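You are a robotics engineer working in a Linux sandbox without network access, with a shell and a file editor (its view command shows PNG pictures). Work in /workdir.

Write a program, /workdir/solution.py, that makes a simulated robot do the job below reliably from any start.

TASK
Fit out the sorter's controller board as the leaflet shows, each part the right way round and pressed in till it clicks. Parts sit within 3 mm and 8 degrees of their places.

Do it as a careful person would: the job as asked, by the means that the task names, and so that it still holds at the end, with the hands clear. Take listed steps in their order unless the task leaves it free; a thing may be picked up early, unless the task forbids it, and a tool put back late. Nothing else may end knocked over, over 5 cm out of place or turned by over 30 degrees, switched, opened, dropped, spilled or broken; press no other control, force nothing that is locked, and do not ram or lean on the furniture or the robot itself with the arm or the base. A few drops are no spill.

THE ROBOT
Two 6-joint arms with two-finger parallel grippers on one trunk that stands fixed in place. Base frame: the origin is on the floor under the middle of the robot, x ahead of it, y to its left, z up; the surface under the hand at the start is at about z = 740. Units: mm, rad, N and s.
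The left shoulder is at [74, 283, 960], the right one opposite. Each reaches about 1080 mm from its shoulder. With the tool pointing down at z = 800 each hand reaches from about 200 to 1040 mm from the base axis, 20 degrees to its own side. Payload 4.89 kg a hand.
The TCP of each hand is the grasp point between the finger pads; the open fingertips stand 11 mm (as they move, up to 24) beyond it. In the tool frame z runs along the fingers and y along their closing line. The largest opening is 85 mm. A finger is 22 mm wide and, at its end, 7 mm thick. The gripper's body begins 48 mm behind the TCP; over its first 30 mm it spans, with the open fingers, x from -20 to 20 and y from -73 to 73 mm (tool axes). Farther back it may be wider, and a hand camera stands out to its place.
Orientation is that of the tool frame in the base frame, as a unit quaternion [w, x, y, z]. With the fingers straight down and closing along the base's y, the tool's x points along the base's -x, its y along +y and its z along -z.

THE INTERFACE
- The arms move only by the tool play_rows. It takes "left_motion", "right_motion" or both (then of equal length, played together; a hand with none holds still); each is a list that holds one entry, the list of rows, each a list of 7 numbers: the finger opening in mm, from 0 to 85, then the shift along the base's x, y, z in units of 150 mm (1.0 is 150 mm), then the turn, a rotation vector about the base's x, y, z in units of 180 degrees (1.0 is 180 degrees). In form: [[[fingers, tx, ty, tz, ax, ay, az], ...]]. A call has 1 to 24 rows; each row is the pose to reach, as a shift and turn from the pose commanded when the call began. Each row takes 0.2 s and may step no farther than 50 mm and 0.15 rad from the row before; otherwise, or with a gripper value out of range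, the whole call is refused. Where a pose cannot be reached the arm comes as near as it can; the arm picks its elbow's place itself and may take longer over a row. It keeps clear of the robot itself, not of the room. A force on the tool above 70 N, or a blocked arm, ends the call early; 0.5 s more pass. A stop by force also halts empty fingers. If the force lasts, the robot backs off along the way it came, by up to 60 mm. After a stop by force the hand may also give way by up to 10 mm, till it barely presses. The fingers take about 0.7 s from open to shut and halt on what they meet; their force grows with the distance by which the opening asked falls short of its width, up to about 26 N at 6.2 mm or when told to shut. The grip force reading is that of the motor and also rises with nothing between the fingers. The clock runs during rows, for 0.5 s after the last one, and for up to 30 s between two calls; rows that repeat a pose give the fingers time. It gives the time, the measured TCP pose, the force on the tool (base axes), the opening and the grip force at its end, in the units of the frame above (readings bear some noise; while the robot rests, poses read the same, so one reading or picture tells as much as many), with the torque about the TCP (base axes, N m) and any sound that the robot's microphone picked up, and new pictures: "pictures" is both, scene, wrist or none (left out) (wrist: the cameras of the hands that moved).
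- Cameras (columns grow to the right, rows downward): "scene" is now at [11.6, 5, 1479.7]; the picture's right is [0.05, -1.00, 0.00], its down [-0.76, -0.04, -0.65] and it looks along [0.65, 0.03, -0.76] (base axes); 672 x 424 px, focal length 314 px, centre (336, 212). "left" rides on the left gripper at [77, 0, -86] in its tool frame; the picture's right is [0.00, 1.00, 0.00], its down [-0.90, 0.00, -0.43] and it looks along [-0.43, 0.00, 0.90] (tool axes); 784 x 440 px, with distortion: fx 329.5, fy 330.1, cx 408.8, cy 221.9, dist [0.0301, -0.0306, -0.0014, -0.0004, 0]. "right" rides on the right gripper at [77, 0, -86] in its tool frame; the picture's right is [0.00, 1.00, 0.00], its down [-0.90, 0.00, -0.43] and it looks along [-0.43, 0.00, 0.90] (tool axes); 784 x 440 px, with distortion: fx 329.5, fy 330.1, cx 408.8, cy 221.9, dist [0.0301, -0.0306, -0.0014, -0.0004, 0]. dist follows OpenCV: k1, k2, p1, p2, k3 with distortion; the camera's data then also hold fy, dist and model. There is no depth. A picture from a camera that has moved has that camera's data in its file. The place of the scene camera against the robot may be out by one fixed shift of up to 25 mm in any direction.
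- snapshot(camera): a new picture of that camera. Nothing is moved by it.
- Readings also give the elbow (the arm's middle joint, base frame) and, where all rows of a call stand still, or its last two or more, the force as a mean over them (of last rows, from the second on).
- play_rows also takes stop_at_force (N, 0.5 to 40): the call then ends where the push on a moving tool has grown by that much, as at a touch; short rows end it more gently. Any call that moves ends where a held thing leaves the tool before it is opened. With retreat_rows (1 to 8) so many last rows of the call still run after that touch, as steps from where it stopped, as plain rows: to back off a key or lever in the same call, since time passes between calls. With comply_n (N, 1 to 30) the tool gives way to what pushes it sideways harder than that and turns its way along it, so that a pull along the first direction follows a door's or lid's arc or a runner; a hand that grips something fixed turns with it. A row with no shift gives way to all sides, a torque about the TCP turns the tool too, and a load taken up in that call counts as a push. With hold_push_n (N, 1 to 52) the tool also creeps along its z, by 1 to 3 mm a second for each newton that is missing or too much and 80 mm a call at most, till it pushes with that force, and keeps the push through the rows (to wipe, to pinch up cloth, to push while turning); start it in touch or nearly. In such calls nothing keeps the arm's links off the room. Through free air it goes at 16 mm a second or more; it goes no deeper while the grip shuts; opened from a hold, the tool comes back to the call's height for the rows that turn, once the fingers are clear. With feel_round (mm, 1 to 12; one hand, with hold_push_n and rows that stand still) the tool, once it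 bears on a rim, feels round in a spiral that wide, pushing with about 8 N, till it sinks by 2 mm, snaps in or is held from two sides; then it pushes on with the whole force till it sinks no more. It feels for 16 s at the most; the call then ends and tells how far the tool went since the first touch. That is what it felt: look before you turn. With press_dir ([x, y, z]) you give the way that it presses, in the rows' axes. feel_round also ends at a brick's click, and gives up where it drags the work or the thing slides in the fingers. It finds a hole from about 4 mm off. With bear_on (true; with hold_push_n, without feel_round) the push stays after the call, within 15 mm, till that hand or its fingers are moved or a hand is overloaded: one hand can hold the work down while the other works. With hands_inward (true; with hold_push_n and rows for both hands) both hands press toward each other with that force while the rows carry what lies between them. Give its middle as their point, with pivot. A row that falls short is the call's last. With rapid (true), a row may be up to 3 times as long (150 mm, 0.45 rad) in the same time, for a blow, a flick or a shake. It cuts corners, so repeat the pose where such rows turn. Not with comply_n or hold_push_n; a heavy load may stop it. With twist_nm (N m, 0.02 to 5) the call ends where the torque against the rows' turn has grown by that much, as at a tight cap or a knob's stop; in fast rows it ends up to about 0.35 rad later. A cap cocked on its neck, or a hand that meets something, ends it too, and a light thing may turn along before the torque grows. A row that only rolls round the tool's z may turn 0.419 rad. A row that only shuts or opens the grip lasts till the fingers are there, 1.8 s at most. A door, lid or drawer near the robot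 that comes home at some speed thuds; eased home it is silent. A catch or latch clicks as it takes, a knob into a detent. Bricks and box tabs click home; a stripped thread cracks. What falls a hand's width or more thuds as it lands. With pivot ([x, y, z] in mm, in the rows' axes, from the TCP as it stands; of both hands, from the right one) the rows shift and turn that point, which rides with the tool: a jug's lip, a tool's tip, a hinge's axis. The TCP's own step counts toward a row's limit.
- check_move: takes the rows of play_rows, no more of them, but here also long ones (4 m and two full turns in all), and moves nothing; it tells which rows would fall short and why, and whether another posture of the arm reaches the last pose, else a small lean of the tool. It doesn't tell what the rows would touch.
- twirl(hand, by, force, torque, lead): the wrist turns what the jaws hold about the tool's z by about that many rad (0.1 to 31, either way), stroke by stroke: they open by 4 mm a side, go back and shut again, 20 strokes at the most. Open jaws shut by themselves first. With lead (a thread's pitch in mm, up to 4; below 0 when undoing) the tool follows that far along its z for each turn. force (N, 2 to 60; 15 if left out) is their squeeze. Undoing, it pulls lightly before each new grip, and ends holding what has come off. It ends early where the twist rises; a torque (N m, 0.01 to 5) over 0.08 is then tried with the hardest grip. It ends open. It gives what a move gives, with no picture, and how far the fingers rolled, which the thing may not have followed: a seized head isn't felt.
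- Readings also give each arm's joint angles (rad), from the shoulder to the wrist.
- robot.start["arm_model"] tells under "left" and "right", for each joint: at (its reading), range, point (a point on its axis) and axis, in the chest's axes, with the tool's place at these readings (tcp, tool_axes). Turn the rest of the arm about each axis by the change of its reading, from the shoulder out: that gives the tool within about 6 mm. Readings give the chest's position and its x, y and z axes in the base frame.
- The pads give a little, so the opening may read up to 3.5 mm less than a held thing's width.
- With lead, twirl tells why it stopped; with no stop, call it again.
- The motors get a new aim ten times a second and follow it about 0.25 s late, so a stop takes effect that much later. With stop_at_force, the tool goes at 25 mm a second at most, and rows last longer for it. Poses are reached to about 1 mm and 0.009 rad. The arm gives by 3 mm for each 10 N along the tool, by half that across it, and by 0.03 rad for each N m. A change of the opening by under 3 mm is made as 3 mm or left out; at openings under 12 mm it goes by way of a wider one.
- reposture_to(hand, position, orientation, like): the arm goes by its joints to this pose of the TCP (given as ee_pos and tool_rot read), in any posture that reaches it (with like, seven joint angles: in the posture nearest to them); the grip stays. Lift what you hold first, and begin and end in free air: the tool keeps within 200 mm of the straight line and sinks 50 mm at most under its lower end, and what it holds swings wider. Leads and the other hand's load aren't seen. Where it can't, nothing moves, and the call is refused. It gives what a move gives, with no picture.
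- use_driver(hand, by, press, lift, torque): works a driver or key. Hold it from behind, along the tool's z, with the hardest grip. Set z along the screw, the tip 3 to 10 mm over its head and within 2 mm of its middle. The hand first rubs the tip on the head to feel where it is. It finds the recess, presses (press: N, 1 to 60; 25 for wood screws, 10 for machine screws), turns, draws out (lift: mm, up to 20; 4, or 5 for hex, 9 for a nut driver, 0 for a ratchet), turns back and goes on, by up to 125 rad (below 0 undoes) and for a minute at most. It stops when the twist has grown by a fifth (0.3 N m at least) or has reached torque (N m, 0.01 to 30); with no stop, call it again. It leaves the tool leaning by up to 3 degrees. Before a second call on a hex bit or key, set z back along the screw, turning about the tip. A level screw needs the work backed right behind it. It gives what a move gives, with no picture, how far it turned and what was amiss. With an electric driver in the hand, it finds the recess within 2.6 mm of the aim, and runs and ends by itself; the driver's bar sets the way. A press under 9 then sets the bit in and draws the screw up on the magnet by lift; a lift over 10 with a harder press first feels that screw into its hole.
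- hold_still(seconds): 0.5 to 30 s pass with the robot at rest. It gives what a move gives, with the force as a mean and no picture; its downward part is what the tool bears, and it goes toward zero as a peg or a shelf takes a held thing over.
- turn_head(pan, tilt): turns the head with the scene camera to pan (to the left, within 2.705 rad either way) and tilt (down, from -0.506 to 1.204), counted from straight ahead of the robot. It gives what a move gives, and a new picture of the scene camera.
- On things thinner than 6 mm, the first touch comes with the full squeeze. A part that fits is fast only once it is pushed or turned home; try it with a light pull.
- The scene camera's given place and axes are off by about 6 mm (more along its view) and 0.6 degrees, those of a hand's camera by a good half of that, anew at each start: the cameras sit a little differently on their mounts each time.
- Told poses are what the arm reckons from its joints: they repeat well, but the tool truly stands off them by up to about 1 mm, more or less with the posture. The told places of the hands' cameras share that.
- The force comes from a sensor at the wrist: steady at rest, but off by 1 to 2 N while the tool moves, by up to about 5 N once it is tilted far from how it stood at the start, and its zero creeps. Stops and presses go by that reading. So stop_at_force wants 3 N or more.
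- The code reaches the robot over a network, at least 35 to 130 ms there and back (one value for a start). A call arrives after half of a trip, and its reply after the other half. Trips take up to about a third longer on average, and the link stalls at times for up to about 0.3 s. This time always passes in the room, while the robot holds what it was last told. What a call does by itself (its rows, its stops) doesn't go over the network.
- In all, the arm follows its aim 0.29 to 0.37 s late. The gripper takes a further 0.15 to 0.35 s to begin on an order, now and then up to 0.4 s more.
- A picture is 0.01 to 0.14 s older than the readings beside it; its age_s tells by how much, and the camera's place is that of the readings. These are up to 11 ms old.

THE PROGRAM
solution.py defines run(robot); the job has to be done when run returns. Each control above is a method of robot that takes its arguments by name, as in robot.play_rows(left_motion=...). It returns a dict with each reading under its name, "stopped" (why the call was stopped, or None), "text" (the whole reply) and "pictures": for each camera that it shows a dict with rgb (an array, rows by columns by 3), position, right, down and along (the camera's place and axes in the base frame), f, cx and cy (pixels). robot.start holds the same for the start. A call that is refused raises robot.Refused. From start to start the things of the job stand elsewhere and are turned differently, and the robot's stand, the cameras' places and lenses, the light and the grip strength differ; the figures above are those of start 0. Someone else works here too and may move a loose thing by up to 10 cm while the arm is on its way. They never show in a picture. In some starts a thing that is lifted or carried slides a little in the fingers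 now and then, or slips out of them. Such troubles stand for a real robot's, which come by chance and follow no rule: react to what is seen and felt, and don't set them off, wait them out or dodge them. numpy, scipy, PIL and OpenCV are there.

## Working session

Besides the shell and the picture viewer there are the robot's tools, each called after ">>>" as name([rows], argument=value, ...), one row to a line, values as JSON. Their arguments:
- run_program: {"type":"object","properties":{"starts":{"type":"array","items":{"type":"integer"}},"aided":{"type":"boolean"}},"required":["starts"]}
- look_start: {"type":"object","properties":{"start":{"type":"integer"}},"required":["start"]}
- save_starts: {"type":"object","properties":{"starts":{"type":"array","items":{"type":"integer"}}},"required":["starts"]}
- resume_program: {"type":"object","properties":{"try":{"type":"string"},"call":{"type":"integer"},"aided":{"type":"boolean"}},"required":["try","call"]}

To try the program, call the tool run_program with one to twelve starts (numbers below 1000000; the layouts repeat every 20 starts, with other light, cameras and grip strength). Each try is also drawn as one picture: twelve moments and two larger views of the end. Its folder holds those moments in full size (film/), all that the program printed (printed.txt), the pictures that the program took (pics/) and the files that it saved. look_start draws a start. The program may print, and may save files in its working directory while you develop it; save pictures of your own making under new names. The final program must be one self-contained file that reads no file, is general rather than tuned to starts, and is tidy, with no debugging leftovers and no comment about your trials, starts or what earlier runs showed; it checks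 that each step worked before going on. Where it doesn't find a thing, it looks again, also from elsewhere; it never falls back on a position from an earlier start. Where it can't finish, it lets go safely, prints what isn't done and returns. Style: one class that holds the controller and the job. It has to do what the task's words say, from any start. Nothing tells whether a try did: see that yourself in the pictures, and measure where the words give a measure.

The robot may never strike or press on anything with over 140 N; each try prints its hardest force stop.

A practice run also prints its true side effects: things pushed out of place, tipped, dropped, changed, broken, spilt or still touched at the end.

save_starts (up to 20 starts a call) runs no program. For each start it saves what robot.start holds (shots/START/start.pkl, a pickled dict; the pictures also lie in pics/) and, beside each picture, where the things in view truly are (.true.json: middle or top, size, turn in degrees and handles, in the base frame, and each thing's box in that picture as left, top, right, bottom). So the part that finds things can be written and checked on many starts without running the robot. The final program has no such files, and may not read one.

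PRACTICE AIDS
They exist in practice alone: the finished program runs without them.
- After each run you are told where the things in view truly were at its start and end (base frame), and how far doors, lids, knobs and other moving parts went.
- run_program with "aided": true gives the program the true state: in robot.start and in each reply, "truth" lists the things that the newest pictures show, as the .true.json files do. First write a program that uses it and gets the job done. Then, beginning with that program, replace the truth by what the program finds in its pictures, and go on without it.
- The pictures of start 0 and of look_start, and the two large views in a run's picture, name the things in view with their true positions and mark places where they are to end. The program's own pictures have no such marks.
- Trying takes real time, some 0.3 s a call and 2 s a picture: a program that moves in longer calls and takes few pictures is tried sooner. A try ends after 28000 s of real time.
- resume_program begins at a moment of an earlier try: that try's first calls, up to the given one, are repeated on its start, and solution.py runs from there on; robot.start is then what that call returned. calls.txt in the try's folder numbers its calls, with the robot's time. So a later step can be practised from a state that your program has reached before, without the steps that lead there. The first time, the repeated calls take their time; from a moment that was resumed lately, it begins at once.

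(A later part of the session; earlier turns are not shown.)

View /workdir/runs/016_start116/film.png

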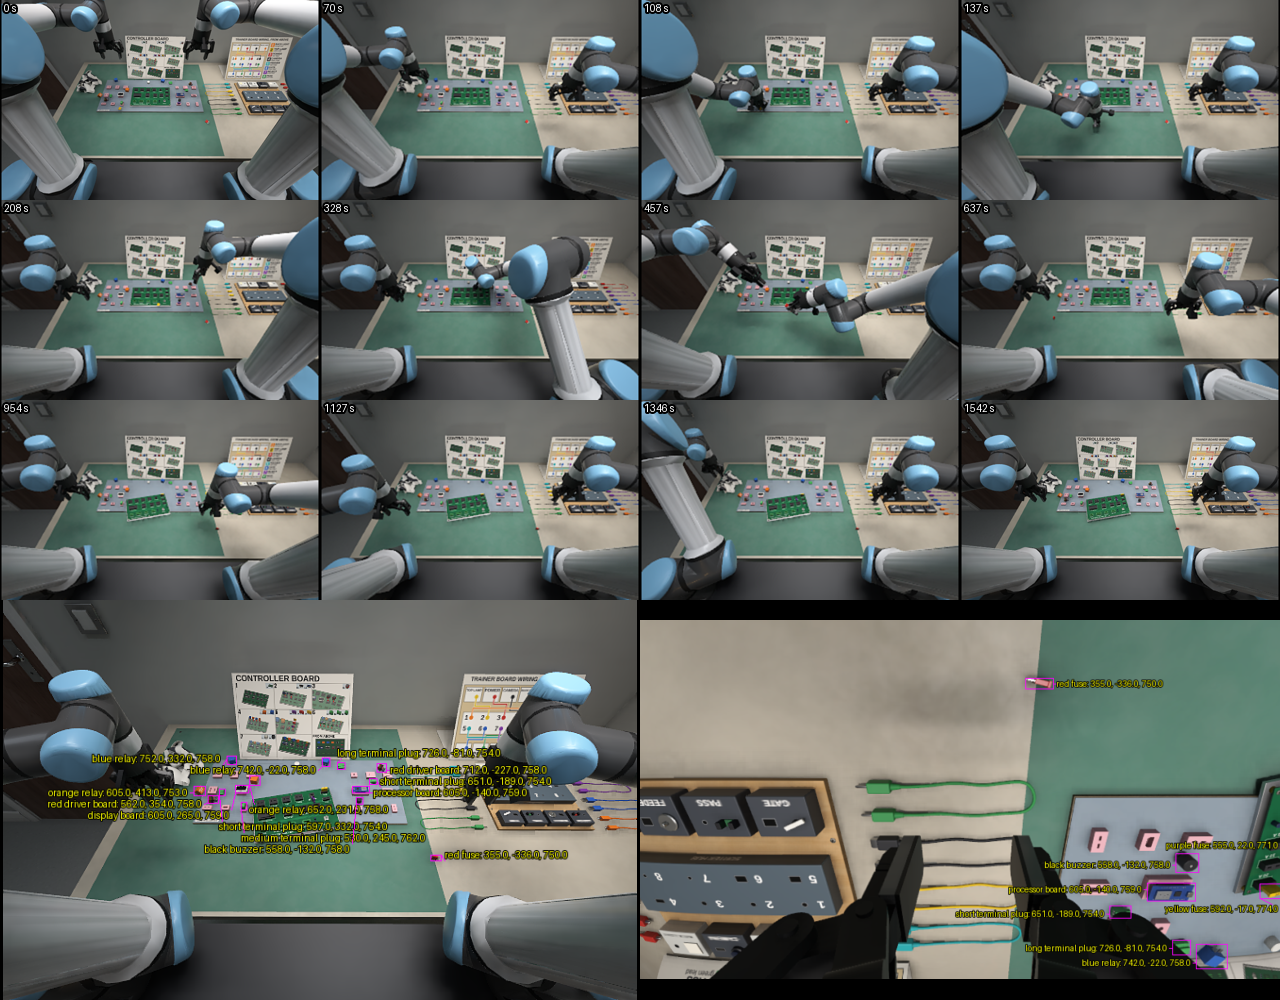

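```bash
cd /workdir && wc -l src/*.py && ls runs | tail -20
```

```text
   332 src/a_geo.py
   164 src/b_models.py
    67 src/c_kit.py
   452 src/d_parts.py
   277 src/e_plan.py
   818 src/f_job.py
  2110 total
014_start113
014_start119
015_start123
015_start125
015_start127
015_start128
015_start129
015_start130
015_start131
015_start133
015_start134
015_start136
015_start138
015_start139
016_start100
016_start102
016_start105
016_start106
016_start112
016_start116
```

```bash
cd /workdir && sed -n 190,225p runs/016_start116/log.txt | cut -c1-260
```

```text
  up [-1.    0.01  0.03]
  plan hand over left hold 3.8 gap 14 tips [ 4.7  0.  -9.9] [ 0.96  0.   -0.28] (np.float64(4.5), array([-0.,  0.,  9.]))
  pre 0.60 [-0.  -0.2 -0.1]
      [40]
  down arrived True short -0.0 room 1.8 F [-0.6, -0.3, -0.4]
  grasp left width 4.4 / 4.4 F [-0.2, -0.4, -0.5]
  load 0.6
  held left red fuse q 0.64 moved [-0.2  0.   1.1  0.   0.2 -0. ]
      [41]
  take [-0.  0.  7.] [-0.   0.2 -0.4]
  grasp right width 6.0 / 6.0 F [0.5, -1.2, -0.6]
  held right red fuse q 0.70 moved [ -0.5   0.    1.4  -0.  -12.   -0. ]
      [42]
  board 0.79 1 [-0.29  0.36 -0.04  0.  ]
      [43]
   stop stopped in row 10 (right hand): the force on the tool changed by as much as was asked; the commanded pose now lies on the row's line, as far along as the tool got heard None
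  push [ 0.3  0.3 10.1] F [1.6, -0.5, -0.3] False
   stop stopped in row 4 (right hand): it sank and bears again, or is held from two sides; the commanded pose is now the measured one heard None
  felt [1.4 1.1 5.4] F [1.6, -0.2, 0.9] False
   stop stopped in row 16 (right hand): the held thing left the tool; the commanded pose is now the measured one heard thud
  SLIP at [ 75. -69. 134.] t 745.3
  !! the red fuse slipped out of the fingers
== 9 red fuse t=745
  board 0.08 25 [ 7.5  -3.63 -0.09  0.01]
  near [ 75. -69.   4.] [('buzzer', 0.39, [53.0, -71.0, 21.0]), ('knob', np.float32(0.28), [81.0, -119.0, 14.0])]
      [44]
  wider [('red fuse', 0.42, [12.0, -40.0, 23.0]), ('red fuse', 0.45, [12.0, -40.0, 22.0])]
  board 0.07 25 [ 6.99 -7.35 -0.12  0.39]
  near [ 12. -40.  22.] [('red fuse', 0.52, [13.0, -40.0, 23.0])]
      [45]
  up [-1.    0.01  0.03]
  plan hand over right hold 3.0 gap 13 tips [  0.1   0.  -12.5] [ 1.    0.   -0.03] (np.float64(5.2), array([0., 0., 2.]))
  pre 0.62 [-0.2  0.2 -0.1]
      [46]
   stop stopped in row 16 (right hand): the force on the tool changed by as much as was asked; the commanded pose now lies on the row's line, as far along as the tool got heard None
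  down arrived False short -0.1 room 0.5 F [1.6, -0.7, 0.7]
```

```bash
cd /workdir && cat src/f_job.py | sed -n 1,420p
```

```text
# ---------------------------------------------------------------- the controller and the job

CRUISE = 105.0
DOWN = turn('z', 90) @ TOP
BOARD_LOOKS = [(260, 0, 25), (190, -65, 45), (190, 0, -5), (190, 65, 45), (175, 0, 55)]
SIDE_LOOKS = [(280, -90, 0), (300, 30, -65), (280, 130, 0), (300, 30, 65), (300, 20, 0)]
WIDE_LOOKS = [(330, -200, 0), (330, 20, 50), (330, 150, 0), (250, 20, -50), (70, 130, 0), (60, -30, 0), (90, -260, 0)]
CLOSE_LOOKS = [(-80, 60), (0, 0), (80, 60)]
MEETING, FRONT, SEATED = (0, -190), -145, 0.25
ATTEMPTS = (20, 28)


class GiveUp(Exception):
    """The step at hand can't be done as it was planned."""


TROUBLES = (GiveUp, ArithmeticError, LookupError, ValueError, cv2.error)


class BoardFitter:
    """Poses are in the kit's frame, as each arm reckons it; only aim, kit and tool are in the base frame."""

    def __init__(self, robot):
        self.robot, self.reply = robot, robot.start
        self.aim = {hand: self.tool(hand) for hand in HANDS}
        self.gap = {hand: min(85.0, self.width(hand)) for hand in HANDS}
        self.told_mount = {hand: inverse(self.tool(hand)) @ make_view(robot.start['pictures'][hand]).pose
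                           for hand in HANDS}
        self.mount = dict(self.told_mount)
        self.kit = {hand: shift(650, 0, 748) @ turn('z', -90) for hand in HANDS}
        self.tint = {hand: np.zeros(2) for hand in HANDS}
        self.board = np.eye(4)
        self.readings = dict.fromkeys(HANDS, 1)
        self.held, self.loose, self.done, self.attempts = {}, [], set(), [0] * len(PLACES)
        self.felt, self.leads, self.tried, self.misses = [], [], [], []
        self.step, self.most, self.surveys, self.clicked, self.in_doubt = None, 0, 0, False, False

    # ------------------------------------------------------------ moving

    def tool(self, hand):
        w, x, y, z = self.reply[hand + '_tool_rot']
        return frame(Rotation.from_quat([x, y, z, w]).as_matrix(), self.reply[hand + '_ee_pos'])

    def width(self, hand):
        return self.reply[hand + '_width']

    def load(self, hand):
        """The downward force on a tool."""
        return -self.reply[hand + '_ft_force'][2]

    def reached(self, hand):
        return inverse(self.kit[hand]) @ self.tool(hand)

    def aimed(self, hand):
        return inverse(self.kit[hand]) @ self.aim[hand]

    def play(self, tracks, rest=0, pictures=None, **options):
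        """Play each hand's rows of poses in the base frame; gives whether they ran to their end."""
        count = max(map(len, tracks.values())) + rest
        tracks = {hand: track + track[-1:] * (count - len(track)) for hand, track in tracks.items()}
        for first in range(0, count, 24):
            parts = {hand: [self.aim[hand]] + track[first:first + 24] for hand, track in tracks.items()}
            motions = {hand + '_motion': [[[float(self.gap[hand]), *((pose - part[0])[:3, 3] / 150).tolist(),
                                            *(step_of(pose @ inverse(part[0]))[3:] / math.pi).tolist()]
                                           for pose in part[1:]]] for hand, part in parts.items()}
            if pictures and first + 24 >= count:
                motions['pictures'] = pictures
            try:
                self.reply = self.robot.play_rows(**motions, **options)
            except self.robot.Refused as refusal:
                raise GiveUp(f'a move was refused: {refusal}') from refusal
            heard = self.reply.get('heard') or ''
            self.clicked |= 'snap' in heard or 'click' in heard
            self.in_doubt |= 'pop' in heard
            if self.reply['stopped'] or self.reply.get('heard'): dbg('   stop', self.reply['stopped'], 'heard', self.reply.get('heard'))  # DBG
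            for hand, part in parts.items():
                self.follow(hand, part[-1], self.reply['stopped'] or 'hold_push_n' in options)
            self.check_held()
            if self.reply['stopped']:
                return False
        return True

    def follow(self, hand, aim, cut_short):
        """Keep track of the commanded pose, from which rows are counted and about which the readings scatter."""
        tool, load = self.tool(hand), np.linalg.norm(self.reply[hand + '_ft_force'])
        length, degrees = apart(aim, tool)
        if cut_short or length > 2.5 + 0.4 * load or degrees > 1.5 + 0.1 * load:
            self.aim[hand], self.readings[hand] = tool, 1
        elif load > 7:
            self.aim[hand] = aim
        else:
            self.readings[hand] = min(self.readings[hand] + 1, 10)
            self.aim[hand] = aim @ nudge(step_of(inverse(aim) @ tool) / self.readings[hand])

    def check_held(self):
        for hand, held in list(self.held.items()):
            if self.width(hand) < 1.5:
                self.let_go(hand, frame(None, self.reached(hand)[:3, 3] * (1, 1, 0)))
                dbg('  SLIP at', np.round(self.reached(hand)[:3, 3]), 't', self.reply['clock'])  # DBG
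                raise GiveUp(f'the {held.name} slipped out of the fingers')
            if self.width(hand) < held.width - 6:
                held.width = self.width(hand)
                raise GiveUp(f'the {held.name} turned in the fingers')

    def let_go(self, hand, pose):
        """Count a part that was held among the loose ones again."""
        self.loose.append(SimpleNamespace(name=self.held.pop(hand).name, pose=pose, quality=1.0, score=100.0))
        self.surveys, self.misses = 0, []

    def in_hand(self, hand):
        """The pose of the part that a hand holds."""
        return self.reached(hand) @ inverse(tool_of(self.held[hand]))

    def line(self, hand, *legs):
        """Rows along straight legs, each a pose and the longest step towards it."""
        track = [self.aim[hand]]
        for pose, step in legs:
            track += glide(hand, track[-1], self.kit[hand] @ pose, step)
        return track[1:]

    def move(self, hand, *legs, **options):
        return self.play({hand: self.line(hand, *legs)}, **options)

    def set_fingers(self, hand, gap, **options):
        self.gap[hand] = gap
        self.play({hand: [self.aim[hand]]}, rest=1, **options)

    def clears_leaflet(self, pose, gap, margin):
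        points = np.vstack([finger_shape(round(gap)).points[::5], WRIST.points])
        return distance(LEAFLET, apply(inverse(LEAFLET_POSE) @ pose, points)).min() > margin

    def can_reach(self, hand, pose, gap, margin=4.0):
        return reaches(hand, self.kit[hand] @ pose, self.kit[hand][2, 3]) and self.clears_leaflet(pose, gap, margin)

    def route(self, hand, goal):
        """Rows that go up, across over everything on the table, and down to the goal."""
        start, kit = self.aimed(hand), self.kit[hand]
        gap = self.width(hand) if hand in self.held else max(self.width(hand), self.gap[hand])
        for height, back in itertools.product((CRUISE, 170, 240, 330), (0, 60)):
            over = [shift(0, -back, max(0, height - pose[2, 3])) @ pose for pose in (start, goal)]
            across = glide(hand, kit @ over[0], kit @ over[1], 45.0)
            if all(self.clears_leaflet(inverse(kit) @ pose, gap, 8.0) for pose in across[:-1]):
                up, down = (glide(hand, kit @ a, kit @ b, 45.0) if apart(a, b)[0] > 0.01 else []
                            for a, b in ((start, over[0]), (over[1], goal)))
                return up + across + down
        raise GiveUp('there is no way past the leaflet')

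    def travel(self, goals, **options):
        """Bring each hand to its goal through free air."""
        for _ in range(3):
            arrived = self.play({hand: self.route(hand, goal) for hand, goal in goals.items()}, **options)
            if arrived and all(np.less(apart(self.reached(hand), goal), 3).all() for hand, goal in goals.items()):
                return
            dbg('   short', {h: np.round(apart(self.reached(h), g), 1) for h, g in goals.items()}, self.reply['text'][:200])  # DBG
        raise GiveUp('a hand did not get where it was sent')

    def home(self, hand):
        return inverse(self.kit[hand]) @ shift(420, SIDE[hand] * 400, self.kit[hand][2, 3] + 200) @ TOP

    def send(self, hand, goal, **options):
        """Bring one hand to its goal and the other out of its way."""
        other = OTHER[hand]
        if apart(self.aimed(other), self.home(other))[0] > 20:
            if math.dist(self.aimed(other)[:2, 3], goal[:2, 3]) < 330 or SIDE[hand] * (self.aimed(other) - goal)[0, 3] < 100:
                self.travel({other: self.home(other)})
            else:
                return self.travel({other: self.home(other), hand: goal}, **options)
        return self.travel({hand: goal}, **options)

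    # ------------------------------------------------------------ looking

    def view(self, hand, fingers=True):
        """The picture that this hand's camera took with the last move, less the leaflet and the hand's own fingers."""
        if hand not in (self.reply.get('pictures') or {}):
            raise GiveUp('a picture is missing')
        view = make_view(self.reply['pictures'][hand])
        view.hand, view.tint = hand, self.tint[hand]
        view.tool = frame(view.pose[:3, :3] @ self.told_mount[hand][:3, :3].T, self.reply[hand + '_ee_pos'])
        view.pose = inverse(self.kit[hand]) @ view.tool @ self.mount[hand]
        if fingers:
            blank(view, finger_solids(self.width(hand)), view.pose @ inverse(self.mount[hand]))
        return view

    def held_views(self, holder):
        """Both hands' last pictures, for a look at what one holds: only what lies behind the fingers is left out."""
        fingers = {hand: (finger_shape(round(self.width(hand))), self.reached(hand)) for hand in HANDS}
        return [changed(self.view(hand, False), shaded=True, doubt=0.3 if hand == holder else 1.0,
                        blockers=[fingers[h] for h in {hand, holder}]) for hand in (holder, OTHER[holder])]

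    def vantage(self, hand, target, far, yaw=0, pitch=25.0, aside=(0, 0)):
        """A tool pose whose camera looks at target from that far, pitched from the vertical towards yaw
        and then shifted aside, or as near to that as the arm and the leaflet allow."""
        lean = math.degrees(math.acos(self.mount[hand][2, 2]))
        for share, more in sorted(itertools.product((1, 0.8, 0.6, 0.3, 0), range(0, 41, 8)),
                                  key=lambda choice: choice[1] - 40 * choice[0]):
            pose = turn('z', share * yaw) @ turn('x', min(pitch + more, 60) - lean) @ DOWN
            camera = pose @ self.mount[hand]
            pose = shift(*(target - far * camera[:3, 2] - camera[:3, 3] + share * np.r_[aside, 0])) @ pose
            pose[2, 3] = max(pose[2, 3], 90)
            if self.can_reach(hand, pose, self.gap[hand], 10.0):
                return pose
        raise GiveUp('a place to look at is out of reach')

    def find_kit(self):
        """Find the kit roughly with the head's camera, turning the head if need be."""
        picture = self.reply['pictures']['scene']
        for pan, tilt in ((0, 0.9), (0.45, 0.9), (-0.45, 0.9), (0, 0.6), (0, 0.9)):
            view = make_view(picture)
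            kit, _ = match_kit(view, self.kit['left'], (360, 200), 320, 4, range(-40, 41, 4), [0])
            kit, score = match_kit(view, kit, (360, 200), 24, 4, range(-3, 4), [0])
            if score > 0.4:
                self.kit = {hand: kit for hand in HANDS}
                return
            self.travel({hand: self.home(hand) for hand in HANDS})
            self.reply = self.robot.turn_head(pan=pan, tilt=tilt)
            picture = self.reply['pictures']['scene']
        raise GiveUp('the board was not found')

    def calibrate(self):
        """Each hand in turn looks at the board from all sides, while the other looks over its half of the table."""
        views = []
        for hand in HANDS:
            other, sightings = OTHER[hand], []
            for (far, yaw, pitch), (x, y, side_yaw) in zip(BOARD_LOOKS, SIDE_LOOKS):
                self.travel({hand: self.vantage(hand, (0, 0, BOARD_TOP), far, yaw, pitch),
                             other: self.vantage(other, (SIDE[hand] * x, y, 0), 280, side_yaw)}, rest=1, pictures='wrist')
                view = self.view(hand)
                views += [view, self.view(other)]
                seen, share = sight_board(view, np.eye(4), 20 if sightings else 60)
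                if share > 0.45:
                    sightings.append((view.tool, inverse(view.pose) @ seen))
                    self.kit[hand] = self.kit[hand] @ seen
            if len(sightings) < 4:
                raise GiveUp('the board could not be measured')
            self.mount[hand], self.kit[hand] = solve_mount(sightings, self.mount[hand])
            if hand == HANDS[0]:
                self.kit[other] = self.kit[hand]
        for view in views:
            view.pose = inverse(self.kit[view.hand]) @ view.tool @ self.mount[view.hand]
            blank(view, LEAFLET.solids, LEAFLET_POSE)
        for hand in HANDS:
            self.tint[hand][:] = measure_tint([view for view in views if view.hand == hand])
        return views

    def wanted(self):
        return [name for index, (name, _, _) in enumerate(PLACES) if index not in self.done]

    def ground(self, but=None):
        return make_ground([PLACES[index] for index in self.done if index != but], self.board)

    def find_board(self, views):
        """Bring the board's pose up to date, as it may have been pushed a little."""
        parts, fits = [(SHAPES[PLACES[index][0]], self.seat(index)) for index in self.done], []
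        for x, y in sorted(itertools.product(range(-8, 9, 4), repeat=2), key=np.linalg.norm):
            fits.append(fit_edges(BOARD, self.board @ shift(x, y, 0), [past(view, parts) for view in views],
                                  (4, 3, 2, 1.5), (1.5, 1.5, 0.3, 0.001, 0.001, 0.01)))
            if fits[-1][1] > 0.66:
                break
        board, share, _ = max(fits, key=lambda fit: fit[1])
        dbg(f'  board {share:.2f} {len(fits)}', np.round(step_of(board)[[0, 1, 2, 5]] * (1, 1, 1, 57.3), 2))  # DBG
        if share > 0.45:
            self.board = board

    def look_at(self, hand, spot, far, **options):
        self.send(hand, self.vantage(hand, spot, far, **options), rest=1, pictures='wrist')
        view = self.view(hand)
        blank(view, LEAFLET.solids, LEAFLET_POSE)
        return view

    def survey(self, name):
        """Look over the whole table anew, and for this part in particular."""
        views, self.misses = [], []
        self.surveys += 1
        for hand in HANDS:
            self.gap[hand] = 85.0
            views += [self.look_at(hand, (-SIDE[hand] * x, y, 0), 290, yaw=SIDE[hand] * yaw) for x, y, yaw in WIDE_LOOKS]
        self.loose = find_parts(self.wanted(), views, np.array([0, -40]), (500, 350), 30, self.ground())
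        if not any(part.name == name and part.quality > SURE for part in self.loose):
            self.loose = distinct(self.loose + comb(name, views, (0, -40), (500, 350), self.ground()))
        dbg('  survey', [(p.name, round(p.quality, 2), np.round(middle_of(p)).tolist()) for p in self.loose if p.name == name])  # DBG

    def trust(self, part):
        """How well a part was seen, less something for each time that it was reached for there in vain."""
        return part.quality - 0.1 * sum(math.dist(spot, middle_of(part)) < 10 for spot in self.misses)

    def look_closely(self, guess, least):
        """Look from three sides where a part is thought to be; gives it if it is there, and notes what else shows."""
        name, spot, wanted = guess.name, middle_of(guess), self.wanted()
        hand = 'left' if spot[0] < 0 else 'right'
        self.loose = [part for part in self.loose if part is not guess]
        self.gap[hand] = 40.0
        views = [self.look_at(hand, spot, 195, aside=aside)
                 for aside in CLOSE_LOOKS[::1 if self.aimed(hand)[0, 3] < spot[0] else -1]]
        if on_board(guess):
            self.find_board(views)
        ground = self.ground()
        near = distinct(find_parts(wanted, views, spot, 60, 2, ground)
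                        + identify([kind for kind in wanted if sign_of(kind) == sign_of(name)], spot, views, ground))
        for part in self.loose:
            part.quality *= 0.5 if np.abs(middle_of(part) - spot).max() < 52 else 1
        self.loose = distinct(self.loose + near)
        found = [part for part in near
                 if part.name == name and self.trust(part) > least and math.dist(middle_of(part), spot) < 40]
        dbg('  near', np.round(spot), [(p.name, round(p.quality, 2), np.round(middle_of(p)).tolist()) for p in near]); show('loc', views, found[:1] or near[:1], spot)  # DBG
        if found:
            self.leads = find_leads(found[0], views)
            return found[0]
        self.loose = [part for part in self.loose if part.name != name or math.dist(middle_of(part), spot) > 10]
        if self.trust(guess) > SURE:
            wider = find_parts([name], views, spot, 140, 6, ground)
            if not any(part.quality > SURE for part in wider):
                wider += comb(name, views, spot, (108, 108), ground)
            dbg('  wider', [(p.name, round(p.quality, 2), np.round(middle_of(p)).tolist()) for p in wider])  # DBG
            self.loose = distinct(self.loose + wider)
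        return None

    def locate(self, name):
        """Look closely where such a part was seen last, then around there, then all over the table."""
        while True:
            least = 0.44 if self.surveys < 2 else 0.3
            for _ in range(4):
                known = [part for part in self.loose if part.name == name and self.trust(part) > least - 0.1]
                likeliest = max(known, key=lambda part: self.trust(part) + 0.1 * on_board(part), default=None)
                part = likeliest and self.look_closely(likeliest, least)
                if part:
                    return part
            if self.surveys == 2:
                self.attempts[self.step] = self.most
                raise GiveUp(f'no {name} was found')
            self.survey(name)

    def seat_quality(self, index, views, hidden):
        """How well the pictures bear out that a part sits in its socket."""
        name, seat = PLACES[index][0], self.seat(index)
        patches = patches_at(apply(seat, SHAPES[name].middle), views, self.ground(but=index))
        return judged(name, seat, patches, np.repeat([0.4, 0.01], 3), hidden).quality if patches else 0.0

    def review(self):
        """Look the board over, and strike off the parts that don't sit in their sockets."""
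        views, self.in_doubt = [], False
        for hand in HANDS:
            self.gap[hand] = 85.0
            views += [self.look_at(hand, (-SIDE[hand] * 65, 10, SOCKET_TOP), 195, aside=aside) for aside in CLOSE_LOOKS]
        self.find_board(views)
        dbg('  review', [(i, round(self.seat_quality(i, views, 0.3), 2)) for i in sorted(self.done)]); show('rev', views, [], np.array([0, 0, 20.]))  # DBG
        for index in [index for index in self.done if self.seat_quality(index, views, 0.3) < SEATED]:
            print(f'Setback: the {PLACES[index][0]} does not sit in its socket.')
            self.done.remove(index)
            self.loose.append(SimpleNamespace(name=PLACES[index][0], pose=self.seat(index), quality=1.0, score=100.0))

    # ------------------------------------------------------------ planning

    def seat(self, index):
        name, x, y = PLACES[index]
        return self.board @ shift(x, y, SOCKET_TOP + (KNOB_RISE if name == 'knob' else 0))

    def terrain(self, centre, but=None):
        """All that stands around centre, but for one loose part."""
        things, wanted = [(self.ground().solids + self.felt, np.eye(4))], self.wanted()
        for name in [held.name for held in self.held.values()] + ([but.name] if but else []):
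            if name in wanted:
                wanted.remove(name)
        for part in sorted(self.loose, key=lambda part: -part.quality):
            if part.name in wanted and part.quality > 0.35 and not (but and overlap(part, but)):
                wanted.remove(part.name)
                things.append((SOLIDS[part.name], part.pose))
        return make_terrain(things, centre, self.leads)

    def can_press(self, hand, index, grip):
        return all(self.can_reach(hand, self.seat(index) @ shift(0, 0, z) @ tool_of(grip), grip.gap) for z in (-8, 60))

    def pressing_grips(self, hand, index, but=None):
        """The grips by which this hand can press a part into that place; the best first."""
        seat, reach = self.seat(index), {}
        for grip in with_room(top_grips(PLACES[index][0]), seat, self.terrain(seat[:3, 3], but), 1.5):
            for way in both_ways(grip):
                key = tuple(np.round(way.tips[:3, :3], 2).ravel())
                if key not in reach:
                    reach[key] = self.can_press(hand, index, way)
                if reach[key]:
                    yield way

    def takes(self, hand, index, give, but=None):
        """The grips by which this hand could take a part that the other one holds like that."""
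        return side_grips(PLACES[index][0]) if from_below(give) else few(self.pressing_grips(hand, index, but))

    def can_pick(self, hand, pose, grip, terrain):
        tool = pose @ tool_of(grip)
        return wrist_clear(tool, terrain) and all(self.can_reach(hand, tool @ shift(0, 0, -back), grip.gap, 3.0)
                                                  for back in (0, 45))

    def meeting(self, giver, give, take):
        """Where a part is held for both hands to get at it with these grips, if there is such a pose."""
        for lift, yaw in itertools.product((75, 110, 150), (0, 20, -20, 40, -40)):
            pose = shift(*MEETING, lift) @ turn('z', yaw) @ meeting_turn(giver, give, take)
            tools = {giver: pose @ tool_of(give), OTHER[giver]: pose @ tool_of(take)}
            if all(apply(tool, WRIST.corners)[:, 2].min() > 45 and self.can_reach(hand, tool @ shift(0, 0, -back), 40)
                   for hand, tool in tools.items() for back in (0, 60, 150)):
                return pose
        return None

    def best_take(self, giver, give, takes, room):
        """The best of these grips that the other hand can get while giver holds the part, and where they meet."""
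        barred = []
        for take in itertools.compress(takes, fingers_clear(give, takes, room) if takes else []):
            if not any(alike(take, other) for other in barred):
                meeting = self.meeting(giver, give, take) if hands_clear(give, take) else None
                if meeting is not None:
                    return take, meeting
                barred.append(take)
        return None, None

    def fresh(self, grips):
        """These grips, with those like the ones that were tried in vain put further down."""
        def blame(grip):
            return sum(0.1 if plan.lifted else 0.4 for plan in self.tried for way in both_ways(grip)
                       if np.less(apart(way.tips, plan.grip.tips), (4, 7)).all())
```

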